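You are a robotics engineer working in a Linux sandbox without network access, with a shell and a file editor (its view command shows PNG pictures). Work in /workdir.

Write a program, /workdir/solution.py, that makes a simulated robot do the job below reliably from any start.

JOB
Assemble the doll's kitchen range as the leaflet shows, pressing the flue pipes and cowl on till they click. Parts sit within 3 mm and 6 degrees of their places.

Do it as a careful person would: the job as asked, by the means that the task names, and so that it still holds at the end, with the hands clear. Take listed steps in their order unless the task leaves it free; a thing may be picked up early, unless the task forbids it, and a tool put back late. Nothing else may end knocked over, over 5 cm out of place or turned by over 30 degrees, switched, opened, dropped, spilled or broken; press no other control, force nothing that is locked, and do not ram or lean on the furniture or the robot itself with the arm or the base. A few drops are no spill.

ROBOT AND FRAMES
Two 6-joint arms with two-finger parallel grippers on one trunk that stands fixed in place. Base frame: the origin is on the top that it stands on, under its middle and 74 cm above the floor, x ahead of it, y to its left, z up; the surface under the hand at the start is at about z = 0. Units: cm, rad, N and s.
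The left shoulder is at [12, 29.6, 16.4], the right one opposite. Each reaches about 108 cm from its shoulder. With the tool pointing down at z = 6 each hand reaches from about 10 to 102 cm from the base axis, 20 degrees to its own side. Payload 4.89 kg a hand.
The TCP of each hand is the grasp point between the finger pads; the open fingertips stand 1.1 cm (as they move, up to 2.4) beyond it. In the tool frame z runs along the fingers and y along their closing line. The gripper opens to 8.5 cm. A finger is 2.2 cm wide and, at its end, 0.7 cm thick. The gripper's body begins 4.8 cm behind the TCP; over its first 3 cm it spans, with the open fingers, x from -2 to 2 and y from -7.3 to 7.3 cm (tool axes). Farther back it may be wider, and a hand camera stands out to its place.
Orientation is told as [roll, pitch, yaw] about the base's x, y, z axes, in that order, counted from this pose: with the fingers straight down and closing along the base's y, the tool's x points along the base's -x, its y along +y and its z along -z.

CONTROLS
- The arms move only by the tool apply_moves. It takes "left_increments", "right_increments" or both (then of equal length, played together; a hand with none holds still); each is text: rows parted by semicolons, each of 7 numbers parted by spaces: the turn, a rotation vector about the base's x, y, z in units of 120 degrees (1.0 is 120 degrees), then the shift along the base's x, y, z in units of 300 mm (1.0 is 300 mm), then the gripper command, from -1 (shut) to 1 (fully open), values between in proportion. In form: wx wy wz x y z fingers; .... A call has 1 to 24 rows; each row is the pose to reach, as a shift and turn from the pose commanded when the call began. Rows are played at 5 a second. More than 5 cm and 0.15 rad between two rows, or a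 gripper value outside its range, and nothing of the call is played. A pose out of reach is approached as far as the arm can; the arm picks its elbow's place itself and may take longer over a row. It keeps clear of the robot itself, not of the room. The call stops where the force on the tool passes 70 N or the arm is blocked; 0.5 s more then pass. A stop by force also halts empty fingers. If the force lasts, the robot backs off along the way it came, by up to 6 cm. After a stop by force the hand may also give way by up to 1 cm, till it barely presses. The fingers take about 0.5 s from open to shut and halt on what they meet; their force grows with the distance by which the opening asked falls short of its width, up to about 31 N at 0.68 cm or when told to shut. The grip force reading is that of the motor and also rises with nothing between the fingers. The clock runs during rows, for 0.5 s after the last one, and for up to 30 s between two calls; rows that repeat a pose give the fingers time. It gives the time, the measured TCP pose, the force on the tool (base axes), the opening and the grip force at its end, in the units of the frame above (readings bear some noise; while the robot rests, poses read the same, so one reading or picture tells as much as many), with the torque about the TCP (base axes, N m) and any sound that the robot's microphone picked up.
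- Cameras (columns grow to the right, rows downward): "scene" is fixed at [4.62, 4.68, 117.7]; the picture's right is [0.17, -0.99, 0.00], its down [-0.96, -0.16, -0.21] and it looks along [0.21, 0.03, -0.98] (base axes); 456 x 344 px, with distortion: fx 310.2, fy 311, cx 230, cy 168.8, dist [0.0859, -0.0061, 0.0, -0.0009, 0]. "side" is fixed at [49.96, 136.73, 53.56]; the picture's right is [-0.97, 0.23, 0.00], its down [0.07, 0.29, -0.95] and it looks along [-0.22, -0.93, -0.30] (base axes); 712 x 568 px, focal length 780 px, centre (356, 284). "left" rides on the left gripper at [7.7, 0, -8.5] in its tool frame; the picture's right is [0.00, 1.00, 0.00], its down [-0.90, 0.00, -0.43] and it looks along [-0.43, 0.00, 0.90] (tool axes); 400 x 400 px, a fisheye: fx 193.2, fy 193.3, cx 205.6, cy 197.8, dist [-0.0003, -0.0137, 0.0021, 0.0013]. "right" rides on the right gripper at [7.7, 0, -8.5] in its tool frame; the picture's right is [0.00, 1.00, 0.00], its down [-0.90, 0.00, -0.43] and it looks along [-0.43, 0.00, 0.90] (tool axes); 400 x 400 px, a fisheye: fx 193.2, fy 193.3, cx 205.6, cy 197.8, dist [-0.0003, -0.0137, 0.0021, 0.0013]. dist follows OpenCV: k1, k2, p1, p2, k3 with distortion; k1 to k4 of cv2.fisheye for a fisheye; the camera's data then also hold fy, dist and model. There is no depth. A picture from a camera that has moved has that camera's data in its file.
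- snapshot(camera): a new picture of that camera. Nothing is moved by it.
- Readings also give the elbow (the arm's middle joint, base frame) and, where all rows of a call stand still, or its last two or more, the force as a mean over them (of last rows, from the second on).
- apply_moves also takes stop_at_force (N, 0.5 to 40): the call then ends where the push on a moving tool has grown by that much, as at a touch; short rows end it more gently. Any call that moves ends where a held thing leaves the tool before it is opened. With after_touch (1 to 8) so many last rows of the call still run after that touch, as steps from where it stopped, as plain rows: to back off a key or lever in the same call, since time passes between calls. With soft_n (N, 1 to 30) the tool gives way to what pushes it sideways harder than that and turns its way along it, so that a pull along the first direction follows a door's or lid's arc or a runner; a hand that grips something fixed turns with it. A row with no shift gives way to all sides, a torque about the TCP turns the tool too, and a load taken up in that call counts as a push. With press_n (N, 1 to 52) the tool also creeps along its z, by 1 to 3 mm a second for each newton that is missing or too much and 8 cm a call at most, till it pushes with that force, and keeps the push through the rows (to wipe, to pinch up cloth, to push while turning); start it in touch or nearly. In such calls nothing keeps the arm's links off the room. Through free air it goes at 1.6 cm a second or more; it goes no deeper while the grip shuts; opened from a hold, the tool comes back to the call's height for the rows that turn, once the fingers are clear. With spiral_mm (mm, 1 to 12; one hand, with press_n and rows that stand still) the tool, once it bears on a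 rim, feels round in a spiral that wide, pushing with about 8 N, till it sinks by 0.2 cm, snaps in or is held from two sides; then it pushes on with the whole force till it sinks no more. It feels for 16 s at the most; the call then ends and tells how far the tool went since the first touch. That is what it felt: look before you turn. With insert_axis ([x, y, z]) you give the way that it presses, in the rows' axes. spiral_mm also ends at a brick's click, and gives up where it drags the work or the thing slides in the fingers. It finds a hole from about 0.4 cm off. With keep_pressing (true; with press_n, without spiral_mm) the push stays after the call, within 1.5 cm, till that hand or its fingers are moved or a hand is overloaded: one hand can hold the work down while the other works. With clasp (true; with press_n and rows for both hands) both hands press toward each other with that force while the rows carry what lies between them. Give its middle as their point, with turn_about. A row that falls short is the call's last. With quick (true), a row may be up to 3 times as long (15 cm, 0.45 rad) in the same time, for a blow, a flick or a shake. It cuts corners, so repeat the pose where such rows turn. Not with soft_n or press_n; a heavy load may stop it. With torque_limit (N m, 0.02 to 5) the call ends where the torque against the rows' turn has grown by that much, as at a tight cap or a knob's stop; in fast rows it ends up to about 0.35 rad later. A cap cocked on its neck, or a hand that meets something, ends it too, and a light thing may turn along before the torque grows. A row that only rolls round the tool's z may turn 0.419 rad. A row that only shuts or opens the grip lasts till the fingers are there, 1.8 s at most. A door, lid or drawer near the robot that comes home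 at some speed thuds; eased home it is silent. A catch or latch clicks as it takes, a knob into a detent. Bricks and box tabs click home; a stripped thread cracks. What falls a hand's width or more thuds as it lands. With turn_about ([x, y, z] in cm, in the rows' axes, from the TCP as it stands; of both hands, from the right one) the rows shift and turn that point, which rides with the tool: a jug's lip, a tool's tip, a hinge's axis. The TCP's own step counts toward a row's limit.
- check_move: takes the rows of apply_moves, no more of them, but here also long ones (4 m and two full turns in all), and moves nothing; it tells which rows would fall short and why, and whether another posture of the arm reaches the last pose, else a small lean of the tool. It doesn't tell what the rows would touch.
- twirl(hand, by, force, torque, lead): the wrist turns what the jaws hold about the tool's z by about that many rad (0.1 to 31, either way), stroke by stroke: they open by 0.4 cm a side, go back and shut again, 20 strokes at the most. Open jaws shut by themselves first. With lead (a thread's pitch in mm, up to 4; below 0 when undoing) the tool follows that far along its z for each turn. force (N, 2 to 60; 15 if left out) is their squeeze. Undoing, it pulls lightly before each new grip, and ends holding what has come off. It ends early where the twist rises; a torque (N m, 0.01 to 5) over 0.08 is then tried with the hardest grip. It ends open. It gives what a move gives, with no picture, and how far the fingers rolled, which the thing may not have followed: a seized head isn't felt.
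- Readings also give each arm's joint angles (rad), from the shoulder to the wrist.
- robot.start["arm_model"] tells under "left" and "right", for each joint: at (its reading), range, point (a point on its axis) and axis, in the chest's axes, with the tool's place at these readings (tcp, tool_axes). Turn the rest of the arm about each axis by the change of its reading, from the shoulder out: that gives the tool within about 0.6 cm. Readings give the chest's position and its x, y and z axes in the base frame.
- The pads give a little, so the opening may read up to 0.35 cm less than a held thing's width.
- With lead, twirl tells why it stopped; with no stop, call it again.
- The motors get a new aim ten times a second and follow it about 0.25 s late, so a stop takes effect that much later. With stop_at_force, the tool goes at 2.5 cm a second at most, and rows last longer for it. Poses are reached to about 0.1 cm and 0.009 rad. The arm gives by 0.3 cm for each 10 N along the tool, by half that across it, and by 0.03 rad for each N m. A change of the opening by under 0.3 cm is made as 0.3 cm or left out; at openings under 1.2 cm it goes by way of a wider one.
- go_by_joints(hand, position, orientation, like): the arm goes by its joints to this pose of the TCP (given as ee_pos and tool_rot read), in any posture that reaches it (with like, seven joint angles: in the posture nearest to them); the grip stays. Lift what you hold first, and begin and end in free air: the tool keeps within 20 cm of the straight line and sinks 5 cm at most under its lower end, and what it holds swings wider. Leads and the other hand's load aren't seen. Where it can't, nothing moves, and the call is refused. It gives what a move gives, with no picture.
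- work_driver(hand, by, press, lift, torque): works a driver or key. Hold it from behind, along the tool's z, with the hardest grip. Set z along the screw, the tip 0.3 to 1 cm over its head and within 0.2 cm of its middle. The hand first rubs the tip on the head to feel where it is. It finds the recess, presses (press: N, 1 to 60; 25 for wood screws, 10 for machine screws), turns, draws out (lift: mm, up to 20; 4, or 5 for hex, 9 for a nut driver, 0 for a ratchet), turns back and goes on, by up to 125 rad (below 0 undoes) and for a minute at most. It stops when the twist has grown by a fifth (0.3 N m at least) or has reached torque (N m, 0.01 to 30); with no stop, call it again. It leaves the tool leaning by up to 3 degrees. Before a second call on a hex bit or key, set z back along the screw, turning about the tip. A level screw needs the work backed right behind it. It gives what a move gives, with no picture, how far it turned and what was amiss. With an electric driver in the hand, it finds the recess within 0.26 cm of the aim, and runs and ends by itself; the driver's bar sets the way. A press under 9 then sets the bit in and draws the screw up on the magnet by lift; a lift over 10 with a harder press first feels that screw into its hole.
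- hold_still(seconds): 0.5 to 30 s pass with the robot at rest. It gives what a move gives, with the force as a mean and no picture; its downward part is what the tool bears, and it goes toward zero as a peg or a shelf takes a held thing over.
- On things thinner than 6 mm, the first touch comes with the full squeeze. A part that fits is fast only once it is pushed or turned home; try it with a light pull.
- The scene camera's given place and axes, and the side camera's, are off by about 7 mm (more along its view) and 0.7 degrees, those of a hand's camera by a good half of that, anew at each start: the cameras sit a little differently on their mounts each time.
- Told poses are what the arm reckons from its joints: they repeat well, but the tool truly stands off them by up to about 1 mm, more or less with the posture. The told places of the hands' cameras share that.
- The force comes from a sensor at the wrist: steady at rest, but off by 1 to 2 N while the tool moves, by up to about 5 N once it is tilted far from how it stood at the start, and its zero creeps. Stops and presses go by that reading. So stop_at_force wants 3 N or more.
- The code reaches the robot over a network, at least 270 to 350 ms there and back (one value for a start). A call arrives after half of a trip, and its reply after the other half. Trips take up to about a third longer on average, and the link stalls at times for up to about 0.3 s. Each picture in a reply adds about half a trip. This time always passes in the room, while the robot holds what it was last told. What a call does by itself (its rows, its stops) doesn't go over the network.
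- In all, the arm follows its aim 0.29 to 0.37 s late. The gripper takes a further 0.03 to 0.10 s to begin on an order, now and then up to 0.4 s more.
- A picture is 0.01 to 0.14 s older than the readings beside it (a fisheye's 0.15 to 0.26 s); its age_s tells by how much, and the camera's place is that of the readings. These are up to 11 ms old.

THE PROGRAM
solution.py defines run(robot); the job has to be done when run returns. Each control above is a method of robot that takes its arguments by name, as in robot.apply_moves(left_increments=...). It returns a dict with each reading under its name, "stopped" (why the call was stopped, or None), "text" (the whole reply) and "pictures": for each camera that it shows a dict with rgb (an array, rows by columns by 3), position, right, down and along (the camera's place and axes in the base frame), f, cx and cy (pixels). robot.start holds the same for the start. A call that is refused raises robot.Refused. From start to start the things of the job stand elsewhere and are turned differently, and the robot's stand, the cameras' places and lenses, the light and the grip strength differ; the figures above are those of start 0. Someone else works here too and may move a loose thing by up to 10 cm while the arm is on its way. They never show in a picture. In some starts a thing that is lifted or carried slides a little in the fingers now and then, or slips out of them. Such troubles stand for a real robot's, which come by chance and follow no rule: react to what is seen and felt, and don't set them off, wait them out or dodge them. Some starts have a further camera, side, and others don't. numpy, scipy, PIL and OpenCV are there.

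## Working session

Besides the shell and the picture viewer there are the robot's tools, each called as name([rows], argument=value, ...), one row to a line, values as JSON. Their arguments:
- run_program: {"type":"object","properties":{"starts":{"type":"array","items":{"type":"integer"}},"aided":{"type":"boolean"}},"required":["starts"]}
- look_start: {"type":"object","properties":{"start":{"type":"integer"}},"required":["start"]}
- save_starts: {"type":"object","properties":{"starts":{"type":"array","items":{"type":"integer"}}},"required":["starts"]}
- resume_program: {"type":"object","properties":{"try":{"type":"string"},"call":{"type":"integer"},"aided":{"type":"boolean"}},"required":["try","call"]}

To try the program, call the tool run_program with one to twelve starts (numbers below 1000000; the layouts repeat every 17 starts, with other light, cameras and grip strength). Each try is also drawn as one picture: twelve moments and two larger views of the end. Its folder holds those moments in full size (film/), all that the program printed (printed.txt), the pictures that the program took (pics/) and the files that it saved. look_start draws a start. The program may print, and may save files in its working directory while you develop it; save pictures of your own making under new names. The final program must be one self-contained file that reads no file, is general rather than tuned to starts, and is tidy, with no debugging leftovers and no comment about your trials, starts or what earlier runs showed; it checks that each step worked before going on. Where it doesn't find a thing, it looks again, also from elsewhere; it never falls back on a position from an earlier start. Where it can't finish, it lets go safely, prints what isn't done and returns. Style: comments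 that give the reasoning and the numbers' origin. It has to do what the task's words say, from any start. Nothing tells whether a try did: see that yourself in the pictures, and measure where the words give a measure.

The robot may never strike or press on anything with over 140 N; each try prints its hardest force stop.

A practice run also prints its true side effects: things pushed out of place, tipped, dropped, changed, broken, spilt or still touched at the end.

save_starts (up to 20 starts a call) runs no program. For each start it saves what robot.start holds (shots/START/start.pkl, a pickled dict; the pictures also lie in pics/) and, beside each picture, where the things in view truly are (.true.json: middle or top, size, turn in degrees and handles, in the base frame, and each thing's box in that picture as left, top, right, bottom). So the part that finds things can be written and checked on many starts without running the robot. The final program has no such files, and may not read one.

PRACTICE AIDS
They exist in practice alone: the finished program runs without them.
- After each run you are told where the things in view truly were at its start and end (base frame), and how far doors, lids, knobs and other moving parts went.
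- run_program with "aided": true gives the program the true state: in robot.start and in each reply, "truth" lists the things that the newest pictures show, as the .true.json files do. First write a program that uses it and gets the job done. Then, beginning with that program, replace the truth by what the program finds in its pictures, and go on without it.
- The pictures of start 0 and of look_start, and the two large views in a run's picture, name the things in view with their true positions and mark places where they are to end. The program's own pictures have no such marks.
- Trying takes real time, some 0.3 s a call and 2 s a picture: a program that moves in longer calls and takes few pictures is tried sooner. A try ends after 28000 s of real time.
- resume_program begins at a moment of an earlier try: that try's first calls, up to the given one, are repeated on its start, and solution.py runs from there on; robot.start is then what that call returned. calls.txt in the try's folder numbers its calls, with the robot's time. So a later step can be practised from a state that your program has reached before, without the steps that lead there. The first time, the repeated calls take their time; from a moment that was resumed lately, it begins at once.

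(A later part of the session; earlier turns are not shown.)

```bash
cd /workdir; cut -c1-210 runs/012_start52/log.txt
```

```text
  44 p11 c25 calibrated left 0.74 5 (25.16 1.99 0.88)
  77 p16 c38 calibrated right 0.76 5 (25.20 2.06 0.88)
 133 p24 c54 inspect grate 0.73 (0.06 0.92)
 133 p24 c54 move grate right True (-1.95 0 1.00) 0.30 0.78 0.00
 137 p25 c56 hover 0.74 0.68 [-0.01 0.04 -0.01|-0.3 0.3 0.0]
 150 p25 c62 down False [-0.01 -0.01 -0.05|0.3 0.1 -0.2] (0.80 0.20 -0.40)
 151 p25 c63 shut 0.27 0.30 (0.80 -0.10 -0.40)
 154 p26 c65    TRUTH held (-0.03 -0.01 -0.02) tool (-0.01 0.03 0.02) tilt 0 1
 154 p26 c65 load 0.85 [-0.02 0.02 0.01|-0.1 -0.1 -0.2] 0.88 [-0.02 0.03 0.02|-0.3 -0.1 -0.2] 
 164 p27 c68    TRUTH held (-0.04 0.08 0.02) tool (0.08 -0.04 -0.02) tilt 0 0
 164 p27 c68 load 0.67 [-0.01 0.03 0.06|0.0 -0.2 0.2] 0.71 [-0.01 0.03 0.13|-0.6 -0.0 0.2] 
 164 p27 c68 range 0.78 [-0.02 -0.08 0.01|0.0 -0.0 -0.1]
 175 p27 c73 probe (0.00 0.00) True 0.02 [0.06 0.04 -0.06|0.0 -0.1 0.0] [-0.02 -0.04 0.02|0.0 -0.1 0.0] (1.20 0.70 0.50) 0.27
 190 p29 c81    TRUTH seat (-0.04 0.02 0.05) yaw 90.00 tilt 0
 190 p29 c81 range 0.70 [0.03 0.02 -0.00|0.0 0.0 0.3]
 190 p29 c81 check grate 0.70 [-0.00 0.01 -0.02|-0.0 -0.2 -0.5] 0.66 [0.01 0.02 -0.07|-0.2 -1.1 -0.6]
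 195 p30 c83 inspect loaf tin 0.61 (0.10 1.08)
 195 p30 c83 move loaf tin right True (0 0 1.15) 0.30 0.49 20.00
 199 p31 c85 hover 0.72 0.56 [0.14 -0.01 -0.01|-0.5 -0.8 -0.1]
 211 p31 c91 down False [0.06 0.03 0.03|0.0 0.1 -0.3] (0.90 -0.30 0.10)
 213 p31 c92 shut 2.30 2.30 (0.70 -0.50 0.40)
 215 p32 c94    TRUTH held (-0.10 0.05 0.12) tool (0.08 0.07 -0.12) tilt 0 1
 215 p32 c94 load 0.48 [0.02 0.01 0.00|0.1 -0.2 -0.1] 0.53 [0.00 0.00 0.11|0.3 -0.8 -0.1] 
 220 p33 c96    TRUTH held (-0.10 0.11 0.09) tool (0.11 -0.06 -0.12) tilt 20 20
 220 p33 c96 load 0.68 [-0.00 -0.02 0.01|-0.0 -0.1 -0.1] 0.71 [-0.02 -0.01 0.07|-0.1 -0.1 -0.1] 
 220 p33 c96 range 0.73 [-0.01 -0.04 -0.00|-0.0 0.0 -0.1]
 235 p33 c102 probe (0.00 0.00) False -0.02 [0.03 -0.01 -0.02|-0.0 -0.2 0.2] [-0.01 0.01 -0.02|-0.1 -0.2 0.2] (1.20 -0.70 2.60) 2.30
 248 p35 c110    TRUTH seat (-0.15 0.15 0.16) yaw 90.00 tilt 0
 248 p35 c110 range 0.78 [0.01 0.00 0.01|-0.0 -0.0 -0.1]
 248 p35 c110 check loaf tin 0.62 [-0.12 0.11 -0.00|0.1 -0.1 0.2] 0.73 [-0.11 0.13 0.03|-0.2 -4.9 0.3]
 253 p36 c112 inspect coal 0.70 (0.14 4.13)
 253 p36 c112 move coal right True (0 0 0.80) 1.00 3.06 25.00
 258 p37 c114 hover 0.81 0.70 [0.04 -0.04 0.03|-0.2 -0.4 0.1]
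 270 p37 c120 down False [0.02 -0.04 -0.01|0.0 -0.2 0.0] (1.30 0.00 -0.70)
 271 p37 c121 shut 3.16 3.20 (1.10 0.00 -0.20)
 274 p38 c123    TRUTH held (-0.03 0.14 -0.10) tool (0.14 -0.01 0.10) tilt 0 3
 274 p38 c123 load 0.72 [0.01 -0.02 0.03|-0.3 -0.0 0.0] 0.77 [0.01 0.00 0.11|-0.2 -0.0 0.0] 
 277 p39 c125    TRUTH held (0.05 0.20 -0.06) tool (0.20 0.02 0.07) tilt 27 25
 277 p39 c125 load 0.62 [-0.01 0.01 0.02|-0.4 0.0 -0.2] 0.49 [-0.18 0.10 0.40|-0.9 -0.0 -0.4] 
 277 p39 c125 range 0.78 [-0.03 0.01 -0.00|0.0 -0.0 0.0]
 288 p39 c130 probe (0.00 0.00) False -0.08 [0.04 -0.04 0.03|-0.4 0.2 0.1] [-0.00 -0.02 -0.08|-0.4 0.1 0.1] (1.50 -0.80 -0.40) 3.16
 303 p41 c138    TRUTH seat (-0.24 0.24 0.05) yaw -123.00 tilt 0
 303 p41 c138 range 0.73 [0.07 0.03 -0.00|-0.0 -0.0 0.1]
 303 p41 c138 check coal 0.49 [-0.06 0.11 -0.01|0.0 0.0 0.0] 0.52 [0.09 -0.01 -0.08|7.9 8.5 -0.1]
 307 p42 c140 inspect ash pan 0.61 (0.23 1.25)
 307 p42 c140 move ash pan right True (-0.12 0 1.20) 0.00 14.43 15.00
 314 p43 c142 hover 0.65 0.47 [-0.12 0.00 -0.02|-1.2 -0.6 -1.1]
 325 p43 c148 down False [0.04 -0.01 -0.02|0.1 0.1 0.2] (0.10 0.50 0.00)
 328 p43 c149 shut 3.47 3.44 (0.00 0.80 0.10)
 330 p44 c151    TRUTH held (-0.00 0.05 -0.07) tool (-0.03 0.03 0.08) tilt 0 2
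 330 p44 c151 load 0.68 [-0.01 -0.04 0.03|0.0 0.1 -0.1] 0.51 [-0.06 -0.11 0.25|-2.0 1.0 -0.2] 
 335 p45 c153    TRUTH held (0.10 0.05 -0.05) tool (-0.09 0.05 0.07) tilt 1 0
 335 p45 c153 load 0.66 [-0.04 0.01 0.03|-0.1 0.1 0.3] 0.70 [0.08 0.04 -0.12|0.1 -0.8 1.0] 
 335 p45 c153 range 0.82 [0.04 -0.01 0.02|-0.0 -0.0 -0.1]
 346 p45 c158 probe (0.00 0.00) False 0.03 [-0.00 -0.00 0.01|-0.2 -0.2 -0.3] [-0.03 -0.03 0.00|-0.2 -0.2 -0.3] (0.70 0.00 -0.10) 3.47
 360 p45 c164 push True 0.14 (-0.40 0.10 -0.10)
 373 p47 c171    TRUTH seat (-0.16 0.01 -0.00) yaw -90.00 tilt 0
 373 p47 c171 range 0.76 [-0.05 0.03 -0.01|-0.0 0.0 0.1]
 373 p47 c171 check ash pan 0.81 [-0.04 -0.04 0.01|-0.0 0.0 -0.1] 0.80 [-0.05 -0.05 0.05|-0.3 -0.2 0.0]
 377 p48 c173 inspect oven door 0.81 (0.04 2.72)
 377 p48 c173 move oven door right True (0 0 5.28) 0.00 1.57 0.00
 381 p49 c175 hover 0.87 0.12 [-0.05 -0.04 0.03|-0.6 -0.2 0.5]
 393 p49 c181 down False [-0.06 -0.00 0.01|-0.3 -0.1 0.1] (0.90 0.20 0.40)
 395 p49 c182 shut 0.31 0.30 (0.40 0.00 0.40)
 397 p50 c184    TRUTH held (0.03 0.00 -0.02) tool (0.00 0.03 0.02) tilt 1 2
 397 p50 c184 load 0.83 [-0.03 -0.02 0.03|-0.4 0.7 -0.1] 0.84 [-0.04 0.03 0.36|-1.0 0.6 -0.1] 
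 401 p51 c186    TRUTH held (0.04 0.01 -0.10) tool (0.01 0.04 0.10) tilt 0 0
 401 p51 c186 load 0.87 [-0.01 0.01 0.01|0.2 0.2 -0.1] 0.93 [-0.01 0.11 0.64|1.0 -0.0 -0.3] 
 401 p51 c186 range 0.86 [-0.04 -0.07 0.00|-0.0 0.0 0.0]
 414 p51 c192 probe (0.00 0.00) True 0.05 [-0.02 -0.07 0.03|0.1 0.0 -0.1] [-0.03 -0.04 0.05|0.1 0.0 -0.1] (0.60 0.70 0.20) 0.31
 427 p53 c200    TRUTH seat (0.11 0.04 0.00) yaw -90.00 tilt 0
 427 p53 c200 range 0.77 [0.01 0.01 0.01|-0.0 0.0 -0.1]
 427 p53 c200 check oven door 0.80 [0.05 -0.03 0.01|-0.0 -0.3 0.1] 0.80 [0.02 -0.02 0.08|0.2 -0.6 0.2]
 432 p54 c202 inspect fire door 0.79 (0.09 0.51)
 432 p54 c202 move fire door right False (0 -1.53 1.89) 0.30 27.01 45.00
 441 p55 c204 hover 0.96 0.59 [0.06 0.09 0.02|-0.6 0.9 0.1]
 452 p55 c210 down False [-0.04 0.01 -0.01|-0.0 0.1 0.0] (0.80 1.50 0.00)
 454 p55 c211 shut 3.74 3.78 (0.60 1.10 0.00)
 456 p56 c213    TRUTH held (-0.02 -0.06 -0.00) tool (0.04 -0.04 0.02) tilt 91 90
 456 p56 c213 load 0.94 [-0.00 0.00 -0.01|-0.3 0.4 -0.1] 0.94 [-0.01 -0.00 -0.10|-1.3 2.0 -0.1] 
 461 p57 c215    TRUTH held (-0.05 0.07 -0.01) tool (0.04 0.07 -0.03) tilt 90 90
 461 p57 c215 load 0.92 [0.07 0.00 0.00|-0.0 -0.9 0.0] 0.92 [0.10 0.00 -0.01|-0.0 -0.9 0.0] 
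 461 p57 c215 host 0.68 [-0.05 0.03 0.00|-0.0 0.1 0.0]
 470 p57 c220 probe (0.00 0.00) True 1.27 [-0.04 -0.05 0.00|0.3 0.1 -0.0] [-0.02 -0.02 1.27|0.3 0.0 -0.0] (1.40 -0.30 -0.10) 3.74
 471 p58 c222    TRUTH held (-0.09 0.01 -0.01) tool (0.07 0.01 -0.06) tilt 91 90
 471 p58 c222 load 0.92 [0.03 0.00 -0.01|-0.0 -0.1 -0.0] 0.93 [0.05 0.00 -0.02|-0.0 0.2 0.0] 
 471 p58 c222 host 0.70 [0.01 0.06 0.01|-0.0 0.1 0.0]
 479 p58 c227 probe (-0.08 0.00) True 1.23 [0.02 -0.06 -0.04|-0.2 -0.0 0.0] [0.02 0.01 1.23|-0.2 -0.0 0.0] (1.20 -0.30 -1.10) 3.74
 481 p59 c229    TRUTH held (-0.13 -0.00 -0.01) tool (0.10 -0.00 -0.08) tilt 90 90
 481 p59 c229 load 0.93 [0.02 0.00 -0.01|0.0 0.2 0.0] 0.93 [0.03 0.00 -0.02|0.0 0.6 0.0] 
 481 p59 c229 host 0.66 [0.02 0.05 -0.00|0.0 0.1 -0.1]
 489 p59 c234 probe (0.08 0.00) True 1.24 [-0.05 -0.02 -0.07|-0.1 -0.2 0.3] [-0.02 0.00 1.24|-0.2 -0.2 0.2] (1.90 0.40 0.50) 3.74
 491 p60 c236    TRUTH held (-0.13 -0.01 -0.04) tool (0.12 -0.01 -0.06) tilt 90 90
 491 p60 c236 load 0.94 [0.01 0.00 -0.00|-0.1 0.4 -0.0] 0.94 [0.02 0.00 -0.01|-0.1 0.8 -0.0] 
 491 p60 c236 host 0.68 [-0.02 0.07 0.01|-0.0 0.1 -0.0]
 499 p60 c241 probe (-0.16 0.00) True 1.23 [0.01 -0.00 -0.02|0.3 0.2 0.1] [-0.00 0.04 1.23|0.3 0.2 0.1] (1.30 0.30 1.10) 3.74
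 501 p61 c243    TRUTH held (-0.19 0.05 -0.08) tool (0.19 0.05 -0.08) tilt 90 90
 501 p61 c243 load 0.93 [0.01 0.00 -0.00|-0.0 0.2 0.0] 0.93 [0.03 0.00 -0.01|-0.0 0.5 0.0] 
 501 p61 c243 host 0.71 [-0.01 0.04 0.02|-0.0 0.0 -0.0]
 509 p61 c248 probe (0.16 0.00) True 1.21 [0.00 -0.03 -0.00|-0.1 -0.1 -0.5] [0.00 -0.03 1.21|-0.3 -0.1 -0.5] (1.70 -0.60 0.70) 3.74
 511 p62 c250    TRUTH held (-0.19 -0.03 -0.03) tool (0.16 -0.04 -0.12) tilt 90 90
 511 p62 c250 load 0.93 [0.01 0.00 -0.00|-0.0 0.2 -0.0] 0.93 [0.02 0.00 -0.01|-0.0 0.6 -0.0] 
 511 p62 c250 host 0.71 [-0.04 0.05 0.01|-0.0 0.1 0.1]
 519 p62 c255 probe (-0.23 0.00) True 1.24 [-0.00 -0.02 0.04|0.1 -0.3 0.4] [0.00 -0.02 1.24|0.1 -0.3 0.4] (0.90 -0.80 0.60) 3.74
 521 p63 c257    TRUTH held (-0.22 -0.00 -0.06) tool (0.19 -0.00 -0.12) tilt 90 90
 521 p63 c257 load 0.94 [0.01 0.00 -0.00|-0.0 0.2 -0.0] 0.94 [0.02 0.00 -0.01|-0.0 0.6 -0.0] 
 521 p63 c257 host 0.80 [0.01 0.04 0.01|-0.0 0.1 0.2]
 529 p63 c262 probe (0.23 0.00) True 1.21 [-0.01 0.03 -0.00|0.1 0.0 0.3] [0.01 0.06 1.21|-0.3 -0.1 -0.2] (2.10 -0.40 -0.30) 3.74
 531 p64 c264    TRUTH held (-0.22 0.01 0.06) tool (0.11 0.01 -0.20) tilt 90 90
 531 p64 c264 load 0.94 [0.01 0.00 -0.00|0.0 0.2 0.0] 0.94 [0.02 0.00 -0.01|0.0 0.5 0.0] 
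 531 p64 c264 host 0.68 [-0.03 0.04 0.00|0.0 0.1 0.0]
 539 p64 c269 probe (-0.31 0.00) True 1.22 [-0.05 -0.03 0.08|0.1 -0.3 -0.2] [-0.05 -0.01 1.22|0.1 -0.3 -0.1] (1.40 -0.30 -0.10) 3.74
 541 p65 c271    TRUTH held (-0.23 -0.00 -0.04) tool (0.18 -0.01 -0.14) tilt 90 90
 541 p65 c271 load 0.94 [0.01 -0.00 -0.00|-0.0 0.1 -0.0] 0.94 [0.02 -0.00 -0.01|-0.0 0.4 -0.0] 
 541 p65 c271 host 0.92 [0.00 0.05 0.00|0.0 0.1 -0.0]
 549 p65 c276 probe (0.31 0.00) True 1.25 [0.06 0.02 -0.04|0.1 0.5 -0.0] [0.05 0.02 1.25|0.0 0.4 -0.1] (1.70 -0.10 1.20) 3.74
 551 p65 c277 trouble the fire door did not go in
 556 p66 c279    TRUTH held (-0.08 -0.01 0.24) tool (0.18 0.03 -0.18) tilt 91 90
 556 p66 c279 load 0.95 [-0.01 -0.00 0.03|-0.4 0.6 -0.1] 0.95 [-0.01 -0.01 0.04|-0.7 1.0 -0.1] 
 562 p66 c281 set down True [-0.01 -0.04 -0.06|0.2 -0.0 0.2]
 574 p67 c287 inspect fire door 0.86 (0.28 3.15)
 574 p67 c287 move fire door right False (0 -1.53 1.89) 0.00 24.97 45.00
 582 p68 c289 hover 0.95 0.87 [0.21 0.07 0.03|-0.5 1.0 0.1]
 594 p68 c295 down False [0.04 -0.03 0.04|0.0 -0.0 -0.1] (0.60 0.70 -0.90)
 595 p68 c296 shut 3.74 3.78 (0.50 0.90 -0.50)
 597 p69 c298    TRUTH held (-0.04 -0.08 0.13) tool (0.12 -0.04 -0.09) tilt 89 90
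 597 p69 c298 load 0.92 [-0.02 -0.01 0.06|-1.1 1.6 -0.2] 0.90 [-0.04 -0.02 -0.01|-3.1 4.8 -0.3] 
 603 p70 c300    TRUTH held (-0.03 0.03 -0.09) tool (0.09 0.03 0.04) tilt 90 90
 603 p70 c300 load 0.93 [0.02 -0.00 -0.00|0.1 0.3 -0.1] 0.93 [0.05 -0.00 -0.01|0.1 0.9 -0.1] 
 603 p70 c300 host 0.70 [-0.02 0.05 0.02|-0.0 0.1 0.0]
 611 p70 c305 probe (0.00 0.00) True 1.24 [-0.02 -0.06 -0.07|0.1 -0.2 0.2] [-0.02 -0.05 1.24|0.1 -0.2 0.2] (1.70 -0.80 1.10) 3.74
 613 p71 c307    TRUTH held (-0.04 0.03 -0.07) tool (0.08 0.03 0.02) tilt 90 90
 613 p71 c307 load 0.92 [0.02 -0.00 -0.00|0.0 0.4 -0.1] 0.93 [0.03 -0.00 -0.01|0.0 1.1 -0.1] 
 613 p71 c307 host 0.68 [-0.02 0.06 0.02|-0.0 0.1 0.2]
 621 p71 c312 probe (-0.08 0.00) True 1.25 [0.03 -0.01 0.01|0.1 0.3 0.1] [0.04 0.02 1.25|0.1 0.2 -0.0] (1.30 0.30 0.10) 3.74
 623 p72 c314    TRUTH held (-0.12 -0.02 -0.04) tool (0.11 -0.02 -0.06) tilt 90 90
 623 p72 c314 load 0.93 [0.01 -0.00 -0.00|-0.0 0.4 -0.1] 0.93 [0.03 -0.00 -0.01|-0.0 1.0 -0.1] 
 623 p72 c314 host 0.74 [-0.00 0.02 0.01|-0.0 0.1 0.1]
 631 p72 c319 probe (0.08 0.00) True 1.26 [-0.00 0.06 0.01|0.1 0.0 0.0] [-0.02 0.01 1.26|0.2 -0.1 0.0] (1.80 -1.00 -0.30) 3.74
 633 p73 c321    TRUTH held (-0.03 0.01 -0.04) tool (0.05 0.01 0.01) tilt 90 90
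 633 p73 c321 load 0.94 [0.02 0.00 -0.01|0.1 0.2 -0.1] 0.94 [0.03 0.00 -0.02|0.1 0.7 -0.1] 
 633 p73 c321 host 0.67 [-0.05 0.07 0.01|0.0 0.1 -0.1]
 641 p73 c326 probe (-0.16 0.00) True 1.26 [0.00 0.01 -0.02|0.2 0.1 0.1] [0.00 -0.00 1.26|0.2 0.1 0.1] (2.20 0.50 -0.60) 3.74
 643 p74 c328    TRUTH held (-0.08 -0.04 -0.06) tool (0.10 -0.04 -0.02) tilt 90 90
 643 p74 c328 load 0.94 [0.01 -0.00 -0.00|0.1 0.2 -0.1] 0.94 [0.03 -0.00 -0.01|0.1 0.6 -0.1] 
 643 p74 c328 host 0.71 [0.00 0.06 0.02|0.0 0.1 0.0]
 651 p74 c333 probe (0.16 0.00) True 1.23 [-0.03 0.01 -0.04|-0.3 -0.3 0.4] [-0.04 0.02 1.23|-0.2 -0.3 0.3] (1.30 -0.90 0.50) 3.74
 653 p75 c335    TRUTH held (-0.09 -0.04 -0.04) tool (0.09 -0.03 -0.04) tilt 90 90
 653 p75 c335 load 0.88 [-0.06 -0.00 -0.02|-0.1 1.5 0.0] 0.88 [-0.05 -0.00 -0.04|-0.1 3.4 0.0] 
 653 p75 c335 host 0.68 [-0.04 0.05 0.01|0.0 0.1 0.1]
 661 p75 c340 probe (-0.23 0.00) True 1.26 [0.06 0.01 0.03|0.2 0.3 0.2] [0.02 0.02 1.26|0.2 0.2 0.3] (1.60 -1.20 -0.10) 3.74
 662 p76 c342    TRUTH held (-0.03 -0.03 -0.03) tool (0.04 -0.03 -0.01) tilt 90 90
 662 p76 c342 load 0.83 [-0.04 0.00 -0.02|-0.0 1.2 -0.0] 0.83 [-0.05 0.00 -0.04|0.1 3.0 -0.1] 
 662 p76 c342 host 0.92 [-0.05 0.04 0.01|-0.0 0.1 0.1]
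 670 p76 c347 probe (0.23 0.00) True 1.26 [0.02 0.07 0.03|-0.2 -0.2 -0.4] [0.02 0.08 1.26|-0.1 -0.2 -0.3] (1.30 0.10 -0.10) 3.74
 672 p77 c349    TRUTH held (0.02 -0.05 -0.04) tool (0.03 -0.05 0.04) tilt 90 90
 672 p77 c349 load 0.86 [0.09 0.00 0.02|0.1 -1.4 -0.1] 0.66 [0.14 0.00 0.02|0.1 -3.4 -0.0] 
 672 p77 c349 host 0.91 [-0.03 0.06 0.01|-0.0 0.1 0.2]
 680 p77 c354 probe (-0.31 0.00) True 1.28 [0.03 -0.01 0.03|-0.3 -0.1 0.1] [0.01 0.00 1.28|-0.3 -0.2 0.0] (1.50 -0.50 0.50) 3.74
 682 p78 c356    TRUTH held (-0.14 -0.01 0.01) tool (0.08 -0.01 -0.12) tilt 89 90
 682 p78 c356 load 0.88 [-0.01 0.00 -0.01|0.0 0.6 -0.0] 0.88 [-0.01 0.00 -0.02|0.0 1.6 -0.0] 
 682 p78 c356 host 0.92 [-0.02 0.06 0.01|0.0 0.1 0.0]
 690 p78 c361 probe (0.31 0.00) True 1.26 [0.01 -0.05 -0.07|-0.3 0.0 -0.4] [-0.01 -0.04 1.26|-0.2 -0.1 -0.3] (1.40 -0.10 0.50) 3.74
 692 p78 c362 trouble the fire door did not go in
 697 p79 c364    TRUTH held (-0.03 -0.03 0.09) tool (0.06 -0.01 -0.07) tilt 90 90
 697 p79 c364 load 0.93 [0.01 0.00 -0.01|-0.0 -0.1 -0.1] 0.93 [0.01 0.00 -0.02|-0.2 0.2 -0.1] 
 702 p79 c366 set down True [-0.00 0.04 0.18|0.1 0.2 -0.4]
 714 p80 c372 inspect fire door 0.84 (0.20 0.81)
 714 p80 c372 move fire door right False (0 -1.53 1.89) 0.60 25.27 45.00
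 723 p81 c374 hover 0.93 0.82 [0.17 0.08 0.05|-0.9 1.2 -0.2]
 734 p81 c380 down False [0.03 -0.02 0.02|0.2 0.3 -0.2] (0.30 0.30 -0.80)
 736 p81 c381 shut 3.74 3.78 (0.40 0.20 -0.80)
 738 p82 c383    TRUTH held (-0.03 -0.04 0.04) tool (0.06 -0.01 -0.01) tilt 89 90
 738 p82 c383 load 0.93 [-0.01 -0.01 0.05|-0.9 1.3 0.1] 0.92 [-0.02 -0.02 -0.02|-2.3 3.6 0.1] 
 744 p83 c385    TRUTH held (-0.05 -0.03 -0.03) tool (0.05 -0.03 -0.02) tilt 90 90
 744 p83 c385 load 0.88 [-0.06 0.00 -0.01|0.0 1.5 -0.0] 0.85 [-0.08 0.00 -0.03|0.1 3.8 -0.1] 
 744 p83 c385 host 0.89 [-0.04 0.04 0.01|0.0 0.1 -0.1]
 752 p83 c390 probe (0.00 0.00) True 1.23 [-0.00 -0.06 0.04|-0.1 -0.1 -0.2] [-0.00 -0.07 1.23|0.0 -0.1 -0.2] (1.90 -0.40 0.40) 3.74
 754 p84 c392    TRUTH held (0.07 -0.04 -0.03) tool (-0.03 -0.04 0.07) tilt 90 90
 754 p84 c392 load 0.80 [-0.08 0.00 -0.02|-0.0 1.8 0.0] 0.79 [-0.10 0.01 -0.03|0.0 3.9 0.0] 
 754 p84 c392 host 0.90 [-0.03 0.06 0.02|-0.0 0.0 0.1]
 762 p84 c397 probe (-0.08 0.00) True 1.23 [0.05 0.00 0.04|-0.0 -0.1 0.2] [0.05 0.02 1.23|-0.0 -0.3 0.0] (1.30 0.20 0.50) 3.74
 764 p85 c399    TRUTH held (0.09 -0.02 -0.03) tool (-0.04 -0.02 0.09) tilt 90 90
 764 p85 c399 load 0.82 [0.11 -0.00 0.02|-0.0 -1.7 -0.0] 0.85 [0.13 -0.00 0.04|-0.0 -2.8 -0.0] 
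 764 p85 c399 host 0.79 [-0.05 0.03 0.01|0.0 0.1 -0.0]
 772 p85 c404 probe (0.08 0.00) True 1.24 [0.00 0.00 -0.03|0.3 -0.3 0.2] [0.01 0.00 1.24|0.3 -0.4 0.2] (1.50 -0.80 0.40) 3.74
 774 p86 c406    TRUTH held (0.03 0.01 -0.05) tool (0.02 0.01 0.05) tilt 90 90
< truncated lines 188-575 >
...8 3.10 (0.60 1.40 0.60)
2006 p204 c1085    TRUTH held (-0.04 0.01 0.12) tool (0.06 0.03 -0.11) tilt 0 0
2006 p204 c1085 load 0.55 [0.01 0.01 0.02|0.1 -0.2 -0.0] 0.57 [0.02 0.01 0.04|0.1 -0.2 -0.0] 
2006 p204 c1085 trouble no free way was found for the right arm
2009 p205 c1087    TRUTH held (-0.06 -0.01 0.10) tool (0.07 0.03 -0.08) tilt 0 1
2009 p205 c1087 load 0.56 [0.01 0.00 0.00|0.0 -0.1 -0.0] 0.57 [0.01 0.01 -0.00|0.0 -0.1 -0.0] 
2015 p205 c1089 set down True [0.00 0.00 -0.01|0.2 -0.2 0.2]
2028 p206 c1095 inspect cover 0.56 (0.08 0.42)
2028 p206 c1095 move cover right True (0 0 1.65) 0.00 0.69 0.00
2032 p207 c1097 hover 0.82 0.65 [-0.03 0.02 -0.03|-0.3 0.1 -0.0]
2044 p207 c1103 down False [0.01 -0.01 -0.06|0.0 0.0 0.0] (0.40 1.00 -0.30)
2046 p207 c1104 shut 1.21 1.20 (0.80 1.60 -0.30)
2048 p208 c1106    TRUTH held (0.01 -0.12 0.03) tool (0.12 0.02 -0.03) tilt 0 0
2048 p208 c1106 load 0.89 [0.00 -0.02 0.01|-0.4 -0.1 -0.0] 0.89 [0.00 -0.02 0.03|-0.3 -0.1 -0.0] 
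2048 p208 c1106 trouble no free way was found for the right arm
2051 p209 c1108    TRUTH held (0.00 -0.10 0.05) tool (0.10 0.02 -0.05) tilt 1 0
2051 p209 c1108 load 0.86 [0.01 -0.01 0.01|-0.2 -0.1 -0.0] 0.89 [0.00 -0.02 0.03|-0.1 -0.0 -0.0] 
2056 p209 c1110 set down True [-0.00 0.04 0.01|-0.2 -0.1 0.0]
2067 p210 c1116 inspect cover 0.56 (0.07 0.23)
2067 p210 c1116 move cover right True (0 0 1.65) 0.00 0.66 0.00
2070 p211 c1118 hover 0.81 0.65 [-0.04 0.02 -0.03|-0.5 0.7 0.0]
2083 p211 c1124 down False [-0.06 -0.07 0.01|0.1 -0.2 -0.1] (1.20 0.10 0.00)
2084 p211 c1125 shut 1.21 1.20 (1.10 0.40 0.40)
2086 p212 c1127    TRUTH held (0.06 -0.08 0.08) tool (0.09 -0.03 -0.08) tilt 1 0
2086 p212 c1127 load 0.90 [0.00 -0.01 0.02|-0.1 -0.0 0.0] 0.94 [-0.00 0.00 0.04|0.3 0.1 -0.0] 
2086 p212 c1127 trouble no free way was found for the right arm
2089 p213 c1129    TRUTH held (0.03 -0.09 0.08) tool (0.10 -0.01 -0.08) tilt 1 0
2089 p213 c1129 load 0.91 [0.00 -0.00 0.01|0.1 0.0 -0.0] 0.94 [-0.01 0.01 0.02|0.5 0.1 -0.0] 
2095 p213 c1131 set down True [-0.00 0.07 0.00|0.1 -0.2 -0.1]
2105 p214 c1137 inspect cover 0.58 (0.07 1.07)
2105 p214 c1137 move cover right True (0 0 1.65) 0.30 0.98 0.00
2109 p215 c1139 hover 0.84 0.66 [-0.04 0.01 -0.03|0.0 0.4 0.0]
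2121 p215 c1145 down False [-0.05 0.04 0.01|-0.1 -0.4 -0.1] (0.20 1.00 0.60)
2123 p215 c1146 shut 1.21 1.20 (0.30 1.00 0.60)
2125 p216 c1148    TRUTH held (0.02 -0.12 -0.01) tool (0.12 0.02 0.01) tilt 0 1
2125 p216 c1148 load 0.87 [-0.00 -0.00 0.02|0.3 0.1 0.0] 0.90 [-0.00 0.00 0.04|0.2 0.1 0.0] 
2125 p216 c1148 trouble no free way was found for the right arm
2128 p217 c1150    TRUTH held (0.02 -0.10 0.00) tool (0.10 0.00 -0.00) tilt 0 0
2128 p217 c1150 load 0.86 [-0.00 -0.01 0.01|0.2 0.1 0.0] 0.88 [-0.00 -0.00 0.03|0.2 0.1 0.0] 
2134 p217 c1152 set down True [0.00 0.01 0.03|0.1 0.2 -0.1]
2144 p218 c1158 inspect cover 0.59 (0.02 0.39)
2144 p218 c1158 move cover right True (0 0 1.65) 0.30 0.93 0.00
2148 p219 c1160 hover 0.84 0.67 [-0.00 0.01 -0.01|-0.5 0.5 -0.1]
2160 p219 c1166 down False [-0.01 -0.02 -0.04|-0.1 0.1 -0.3] (1.20 0.60 -0.20)
2162 p219 c1167 shut 1.21 1.20 (1.10 0.90 0.40)
2164 p220 c1169    TRUTH held (0.00 -0.10 -0.03) tool (0.10 0.02 0.03) tilt 1 1
2164 p220 c1169 load 0.79 [0.00 -0.01 0.03|-0.1 -0.0 0.0] 0.86 [0.00 -0.01 0.06|0.3 0.1 -0.0] 
2164 p220 c1169 trouble no free way was found for the right arm
2167 p221 c1171    TRUTH held (-0.00 -0.08 -0.02) tool (0.07 0.02 0.02) tilt 0 1
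2167 p221 c1171 load 0.79 [0.00 -0.01 0.02|0.1 0.0 0.0] 0.83 [0.00 -0.01 0.05|0.5 0.2 0.0] 
2172 p221 c1173 set down True [0.01 -0.01 0.05|-0.0 -0.4 0.2]
2183 p222 c1179 inspect cover 0.59 (0.05 0.87)
2183 p222 c1179 move cover right True (0 0 1.65) 0.60 0.72 0.00
2187 p223 c1181 hover 0.76 0.66 [-0.04 0.02 -0.02|-0.7 0.1 -0.1]
2199 p223 c1187 down False [0.02 0.04 -0.00|-0.4 -0.1 -0.4] (1.00 0.40 -0.20)
2201 p223 c1188 shut 1.21 1.20 (0.70 0.40 -0.40)
2203 p224 c1190    TRUTH held (0.04 -0.04 0.02) tool (0.05 -0.03 -0.02) tilt 0 0
2203 p224 c1190 load 0.79 [0.00 -0.01 0.03|-0.1 -0.0 -0.0] 0.89 [-0.00 -0.01 0.08|0.2 0.1 0.0] 
2203 p224 c1190 trouble no free way was found for the right arm
2206 p225 c1192    TRUTH held (0.04 -0.03 0.01) tool (0.04 -0.03 -0.01) tilt 0 1
2206 p225 c1192 load 0.82 [0.00 -0.01 0.02|-0.1 -0.0 -0.0] 0.89 [-0.00 -0.01 0.07|0.3 0.1 0.0] 
2211 p225 c1194 set down True [0.02 0.00 0.05|-0.2 0.0 0.1]
2222 p226 c1200 inspect cover 0.71 (0.05 0.48)
2222 p226 c1200 move cover right True (0 0 1.65) 0.60 0.74 0.00
2226 p227 c1202 hover 0.87 0.65 [-0.01 0.06 -0.04|-0.3 0.2 -0.0]
2237 p227 c1208 down False [0.06 -0.06 -0.05|-0.0 0.1 0.0] (1.00 0.50 -0.20)
2239 p227 c1209 shut 1.21 1.20 (0.90 0.20 -0.50)
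2241 p228 c1211    TRUTH held (0.05 -0.09 0.06) tool (0.10 -0.02 -0.06) tilt 0 0
2241 p228 c1211 load 0.94 [0.00 -0.01 -0.00|-0.0 0.0 -0.0] 0.94 [0.00 -0.01 0.01|0.2 0.1 0.0] 
2241 p228 c1211 trouble no free way was found for the right arm
2244 p229 c1213    TRUTH held (0.05 -0.09 0.07) tool (0.09 -0.02 -0.07) tilt 0 0
2244 p229 c1213 load 0.94 [0.00 -0.01 -0.00|0.0 0.1 -0.0] 0.94 [0.00 -0.01 0.01|0.4 0.2 0.0] 
2250 p229 c1215 set down True [-0.05 0.01 -0.00|0.0 0.1 0.0]
2260 p230 c1221 inspect cover 0.65 (0.06 0.37)
2260 p230 c1221 move cover right True (0 0 1.65) 0.60 0.75 0.00
2264 p231 c1223 hover 0.79 0.66 [-0.02 0.04 -0.04|-0.5 0.3 -0.1]
2276 p231 c1229 down False [0.05 -0.01 -0.00|0.1 0.0 -0.2] (0.30 0.40 -0.60)
2278 p231 c1230 shut 1.21 1.20 (0.60 0.10 -0.80)
2280 p232 c1232    TRUTH held (0.02 -0.07 0.05) tool (0.08 -0.01 -0.05) tilt 0 0
2280 p232 c1232 load 0.85 [0.00 -0.01 0.03|0.2 0.0 0.0] 0.93 [-0.00 0.01 0.07|1.1 0.3 0.0] 
2280 p232 c1232 trouble no free way was found for the right arm
2283 p233 c1234    TRUTH held (0.02 -0.07 0.03) tool (0.07 -0.00 -0.03) tilt 0 0
2283 p233 c1234 load 0.88 [0.00 -0.01 0.02|-0.1 -0.1 0.0] 0.92 [-0.00 -0.00 0.05|0.4 0.1 0.0] 
2288 p233 c1236 set down True [0.06 0.03 0.05|0.1 -0.0 -0.2]
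2299 p234 c1242 inspect cover 0.74 (0.06 0.64)
2299 p234 c1242 move cover right True (0 0 1.65) 0.60 0.61 0.00
2303 p235 c1244 hover 0.89 0.70 [0.03 0.04 -0.02|-0.3 0.2 -0.0]
2315 p235 c1250 down False [0.01 0.01 -0.00|0.1 -0.0 0.1] (0.60 1.40 -0.30)
2316 p235 c1251 shut 1.21 1.20 (0.60 1.30 0.60)
2318 p236 c1253    TRUTH held (0.04 -0.04 0.05) tool (0.05 -0.03 -0.05) tilt 1 0
2318 p236 c1253 load 0.88 [0.00 -0.01 0.02|-0.4 -0.1 -0.0] 0.89 [0.00 -0.02 0.04|-0.6 -0.2 -0.0] 
2318 p236 c1253 trouble no free way was found for the right arm
2321 p237 c1255    TRUTH held (0.04 -0.04 -0.04) tool (0.05 -0.02 0.04) tilt 1 0
2321 p237 c1255 load 0.89 [0.00 -0.01 0.01|-0.4 -0.1 -0.0] 0.90 [0.00 -0.01 0.03|-0.1 -0.0 -0.0] 
2327 p237 c1257 set down True [-0.03 -0.07 0.04|0.0 -0.2 0.1]
2340 p238 c1263 inspect kettle 0.66 (0.59 108.61)
2344 p239 c1265 inspect kettle 0.63 (0.13 2.01)
2344 p239 c1265 move kettle right True (0 0 1.40) 0.00 1.63 0.00
2348 p240 c1267 hover 0.79 0.64 [0.07 0.06 -0.03|0.5 -0.4 0.3]
2360 p240 c1273 down False [0.01 0.05 0.00|0.1 0.1 0.2] (1.30 0.40 -1.00)
2362 p240 c1274 shut 3.20 3.15 (0.70 0.50 -0.40)
2364 p241 c1276    TRUTH held (-0.15 -0.09 0.20) tool (0.17 -0.04 -0.20) tilt 0 1
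2364 p241 c1276 load 0.87 [-0.03 -0.01 0.05|-0.3 1.5 -0.0] 0.87 [-0.06 -0.02 0.11|-0.6 2.1 -0.0] 
2364 p241 c1276 trouble no free way was found for the right arm
2367 p242 c1278    TRUTH held (-0.06 0.01 0.18) tool (0.05 0.02 -0.18) tilt 1 1
2367 p242 c1278 load 0.88 [-0.02 -0.01 0.03|0.2 0.1 0.0] 0.88 [-0.03 -0.01 0.06|0.1 0.3 -0.0] 
2373 p242 c1280 set down True [-0.05 0.03 0.09|0.1 0.1 0.0]
2382 p243 c1286 inspect kettle 0.68 (0.14 2.41)
2386 p244 c1288 inspect kettle 0.62 (0.12 1.59)
2386 p244 c1288 move kettle right True (0 0 1.40) 0.30 1.32 0.00
2390 p245 c1290 hover 0.80 0.64 [0.05 0.06 0.01|0.7 -0.3 0.2]
2402 p245 c1296 down False [0.01 0.05 0.01|-0.0 0.1 0.3] (1.90 1.20 -0.50)
2404 p245 c1297 shut 3.20 3.15 (1.20 1.10 0.00)
2406 p246 c1299    TRUTH held (-0.10 -0.04 0.12) tool (0.11 -0.01 -0.12) tilt 0 1
2406 p246 c1299 load 0.86 [-0.02 -0.01 0.02|-0.2 1.0 -0.0] 0.86 [-0.03 -0.01 0.05|-0.4 1.5 -0.0] 
2406 p246 c1299 trouble no free way was found for the right arm
2409 p247 c1301    TRUTH held (-0.11 -0.06 0.13) tool (0.11 -0.02 -0.13) tilt 1 1
2409 p247 c1301 load 0.88 [-0.01 -0.00 0.02|0.1 0.1 0.0] 0.88 [-0.02 -0.01 0.03|0.1 0.2 -0.0] 
2415 p247 c1303 set down True [0.03 0.01 0.05|0.0 0.1 -0.2]
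2424 p248 c1309 inspect kettle 0.66 (0.11 1.77)
2428 p249 c1311 inspect kettle 0.63 (0.13 2.01)
2428 p249 c1311 move kettle right True (0 0 1.40) 0.60 1.39 0.00
2432 p250 c1313 hover 0.77 0.62 [0.05 0.07 -0.03|0.2 -0.1 0.1]
2444 p250 c1319 down False [-0.03 0.08 -0.02|-0.2 0.2 0.1] (2.40 1.40 0.30)
2445 p250 c1320 shut 3.20 3.15 (2.60 1.60 0.60)
2448 p251 c1322    TRUTH held (-0.06 -0.06 0.18) tool (0.08 -0.04 -0.18) tilt 0 1
2448 p251 c1322 load 0.86 [-0.05 -0.02 0.08|-0.2 0.8 -0.0] 0.87 [-0.08 -0.03 0.16|-0.6 1.9 -0.0] 
2448 p251 c1322 trouble no free way was found for the right arm
2451 p252 c1324    TRUTH held (-0.04 -0.01 0.08) tool (0.04 0.00 -0.08) tilt 1 1
2451 p252 c1324 load 0.89 [-0.05 -0.02 0.06|-0.1 0.8 -0.0] 0.89 [-0.07 -0.03 0.12|-0.5 1.6 -0.0] 
2456 p252 c1326 set down True [0.04 0.01 0.14|0.2 -0.2 -0.0]
2466 p253 c1332 inspect kettle 0.67 (0.04 1.78)
2470 p254 c1334 inspect kettle 0.61 (0.10 1.79)
2470 p254 c1334 move kettle left True (0 0 1.40) 0.30 1.18 0.00
2491 p255 c1339 hover 0.71 0.59 [-0.07 -0.02 0.04|-0.9 -0.2 0.0]
2503 p255 c1345 down False [0.02 0.02 0.01|-0.4 0.3 0.1] (-0.80 0.00 1.10)
2504 p255 c1346 shut 3.20 3.15 (-0.40 -0.70 2.40)
2506 p256 c1348    TRUTH held (-0.01 -0.06 0.15) tool (0.00 -0.06 -0.15) tilt 0 2
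2506 p256 c1348 load 0.75 [-0.00 0.00 0.04|0.3 1.0 -0.0] 0.76 [-0.00 0.01 0.07|0.5 1.4 -0.1] 
2512 p257 c1350    TRUTH held (0.07 0.10 0.12) tool (0.12 0.01 -0.12) tilt 2 0
2512 p257 c1350 load 0.04 [0.00 0.01 -0.00|-0.3 0.1 0.0] 0.14 [-0.02 -0.01 -1.07|-24.9 14.4 0.2] 
2512 p257 c1350 range 0.84 [0.06 -0.05 0.02|-0.0 0.0 -0.2]
2512 p257 c1350 host 0.87 [-0.02 -0.03 -0.00|-0.0 -0.0 -0.0]
2521 p257 c1355 probe (0.00 0.00) False -0.02 [-0.06 0.08 0.01|-0.3 -0.1 -0.1] [-0.06 0.03 -0.02|-0.2 0.0 -0.1] (-0.90 -0.40 2.60) 3.20
2535 p259 c1363    TRUTH seat (-0.09 0.13 0.08) yaw -91.00 tilt 0
2535 p259 c1363 range 0.77 [-0.06 0.02 -0.04|-0.0 -0.0 0.1]
2535 p259 c1363 check kettle 0.65 [-0.02 -0.03 0.03|-0.1 -0.0 0.0] 0.66 [-0.06 -0.05 0.16|0.6 0.3 -0.0]
2541 p260 c1365 inspect lid 0.57 (0.09 1.78)
2541 p260 c1365 move lid right True (0 0 1.62) 1.30 24.75 30.00
2568 p261 c1370 hover 0.81 0.67 [-0.00 -0.07 -0.00|-0.2 0.5 -0.3]
2580 p261 c1376 down False [-0.03 -0.03 0.03|-0.2 -0.1 0.0] (1.40 0.00 0.60)
2582 p261 c1377 shut 1.01 0.98 (1.10 0.00 1.00)
2584 p262 c1379    TRUTH held (0.05 0.00 0.01) tool (0.03 0.02 -0.03) tilt 8 6
2584 p262 c1379 load 0.72 [-0.03 -0.03 -0.00|-0.1 -0.4 -0.0] 0.74 [-0.05 -0.04 -0.02|0.3 -1.2 0.0] 
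2584 p262 c1379 trouble no free way was found for the right arm
2587 p263 c1381    TRUTH held (0.09 0.02 0.03) tool (0.07 0.03 -0.07) tilt 7 6
2587 p263 c1381 load 0.76 [-0.02 -0.02 -0.00|0.0 -0.6 -0.0] 0.77 [-0.04 -0.03 -0.02|0.2 -0.9 0.0] 
2593 p263 c1383 set down True [0.00 0.03 0.01|0.2 -0.2 0.0]
2605 p264 c1389 inspect lid 0.48 (0.39 174.53)
2610 p265 c1391 inspect lid 0.51 (0.32 175.84)
2615 p266 c1393 inspect lid 0.52 (0.35 174.91)
2615 p266 c1393 trouble no grasp was found for the lid
2627 p267 c1397 inspect lid 0.51 (0.30 175.62)
2631 p268 c1399 inspect lid 0.53 (0.02 0.38)
2631 p268 c1399 move lid right True (0 0 1.62) 1.30 23.67 30.00
2646 p269 c1402 hover 0.82 0.68 [-0.06 -0.06 0.01|-0.2 1.2 -0.4]
2659 p269 c1408 down False [0.01 -0.01 -0.00|0.5 0.2 -0.0] (1.20 1.40 -0.50)
2660 p269 c1409 shut 1.01 0.98 (0.80 1.40 -0.60)
2663 p270 c1411    TRUTH held (0.09 0.00 0.04) tool (0.05 0.04 -0.07) tilt 7 6
2663 p270 c1411 load 0.77 [-0.03 -0.03 -0.01|0.0 -0.4 -0.0] 0.78 [-0.06 -0.04 -0.02|0.2 -0.7 0.0] 
2663 p270 c1411 trouble no free way was found for the right arm
2666 p271 c1413    TRUTH held (0.03 0.05 0.07) tool (0.02 -0.02 -0.08) tilt 7 6
2666 p271 c1413 load 0.80 [-0.02 -0.02 -0.00|-0.1 -0.3 -0.0] 0.81 [-0.04 -0.03 -0.01|-0.1 -0.2 -0.0] 
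2671 p271 c1415 set down True [-0.05 0.05 -0.01|-0.1 -0.1 0.0]
2684 p272 c1421 inspect lid 0.62 (0.05 1.25)
2684 p272 c1421 move lid right True (0 0 1.62) 1.30 23.76 30.00
2696 p273 c1423 hover 0.86 0.71 [-0.08 0.01 -0.01|0.1 1.1 0.2]
2708 p273 c1429 down False [0.03 -0.02 -0.01|-0.1 -0.3 0.2] (1.10 0.80 -0.50)
2710 p273 c1430 shut 0.97 0.98 (1.00 1.40 0.50)
2712 p274 c1432    TRUTH held (0.04 0.04 0.20) tool (-0.04 -0.00 -0.21) tilt 6 6
2712 p274 c1432 load 0.73 [-0.03 -0.02 0.03|-0.6 1.2 -0.1] 0.79 [-0.03 -0.01 0.09|0.0 0.0 0.0] 
2712 p274 c1432 trouble no free way was found for the right arm
2715 p275 c1434    TRUTH held (0.13 0.13 0.17) tool (0.09 -0.03 -0.23) tilt 7 6
2715 p275 c1434 load 0.77 [-0.01 -0.01 0.03|0.3 -0.3 0.0] 0.79 [-0.01 -0.00 0.06|0.8 -1.2 0.1] 
2721 p275 c1436 set down False [-0.01 -0.02 -0.00|0.0 0.0 0.1]
2734 p276 c1442 inspect lid 0.48 (0.12 0.79)
2734 p276 c1442 move lid right True (0 0 1.62) 1.30 23.83 30.00
2747 p277 c1444 hover 0.84 0.69 [-0.06 -0.02 -0.02|-0.0 0.6 0.0]
2759 p277 c1450 down False [-0.01 0.00 0.02|0.0 0.2 0.1] (1.20 0.80 0.00)
2761 p277 c1451 shut 1.01 0.98 (0.70 1.20 0.00)
2763 p278 c1453    TRUTH held (0.11 0.08 0.05) tool (0.10 -0.01 -0.11) tilt 7 6
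2763 p278 c1453 load 0.75 [-0.02 -0.02 0.02|-0.3 0.2 -0.0] 0.79 [-0.03 -0.03 0.03|-0.1 -0.3 -0.0] 
2763 p278 c1453 trouble no free way was found for the right arm
2767 p279 c1455    TRUTH held (0.13 0.10 0.05) tool (0.13 -0.01 -0.11) tilt 7 6
2767 p279 c1455 load 0.80 [-0.02 -0.01 0.00|0.1 -0.5 0.0] 0.82 [-0.03 -0.02 -0.00|0.2 -0.7 0.0] 
2772 p279 c1457 set down True [-0.02 -0.02 0.19|-0.1 0.1 -0.0]
2787 p280 c1464 inspect lid 0.51 (0.50 170.64)
2791 p281 c1466 inspect lid 0.50 (0.44 171.44)
2796 p282 c1468 inspect lid 0.50 (0.04 0.63)
2796 p282 c1468 move lid right True (0 0 1.62) 1.30 38.53 45.00
2807 p283 c1470 hover 0.94 0.45 [0.02 0.04 -0.03|0.2 0.6 0.5]
2818 p283 c1476 down False [0.02 0.06 -0.02|-0.3 0.2 0.3] (0.50 1.70 0.10)
2820 p283 c1477 shut 1.01 0.98 (1.20 2.00 0.80)
2822 p284 c1479    TRUTH held (-0.07 0.01 0.06) tool (0.08 0.04 -0.01) tilt 8 7
2822 p284 c1479 load 0.95 [0.02 0.01 -0.01|0.1 -0.2 0.0] 0.96 [0.02 0.01 -0.04|0.1 -0.2 0.0] 
2822 p284 c1479 trouble no free way was found for the right arm
2826 p285 c1481    TRUTH held (-0.07 -0.04 0.08) tool (0.11 0.00 -0.01) tilt 7 7
2826 p285 c1481 load 0.97 [0.01 0.00 -0.01|-0.0 0.0 -0.0] 0.97 [0.01 0.00 -0.04|-0.1 0.2 -0.0] 
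2831 p285 c1483 set down True [-0.01 0.03 -0.03|-0.0 0.3 0.3]
2842 p286 c1489 inspect lid 0.50 (0.38 169.03)
2846 p287 c1491 inspect lid 0.51 (0.41 169.54)
2849 p288 c1493 inspect lid 0.53 (0.31 172.69)
2849 p288 c1493 trouble no grasp was found for the lid
2860 p289 c1497 inspect lid 0.54 (0.20 7.09)
2860 p289 c1497 trouble no grasp was found for the lid
2871 p289 c1500 end; cpu 285.42
```

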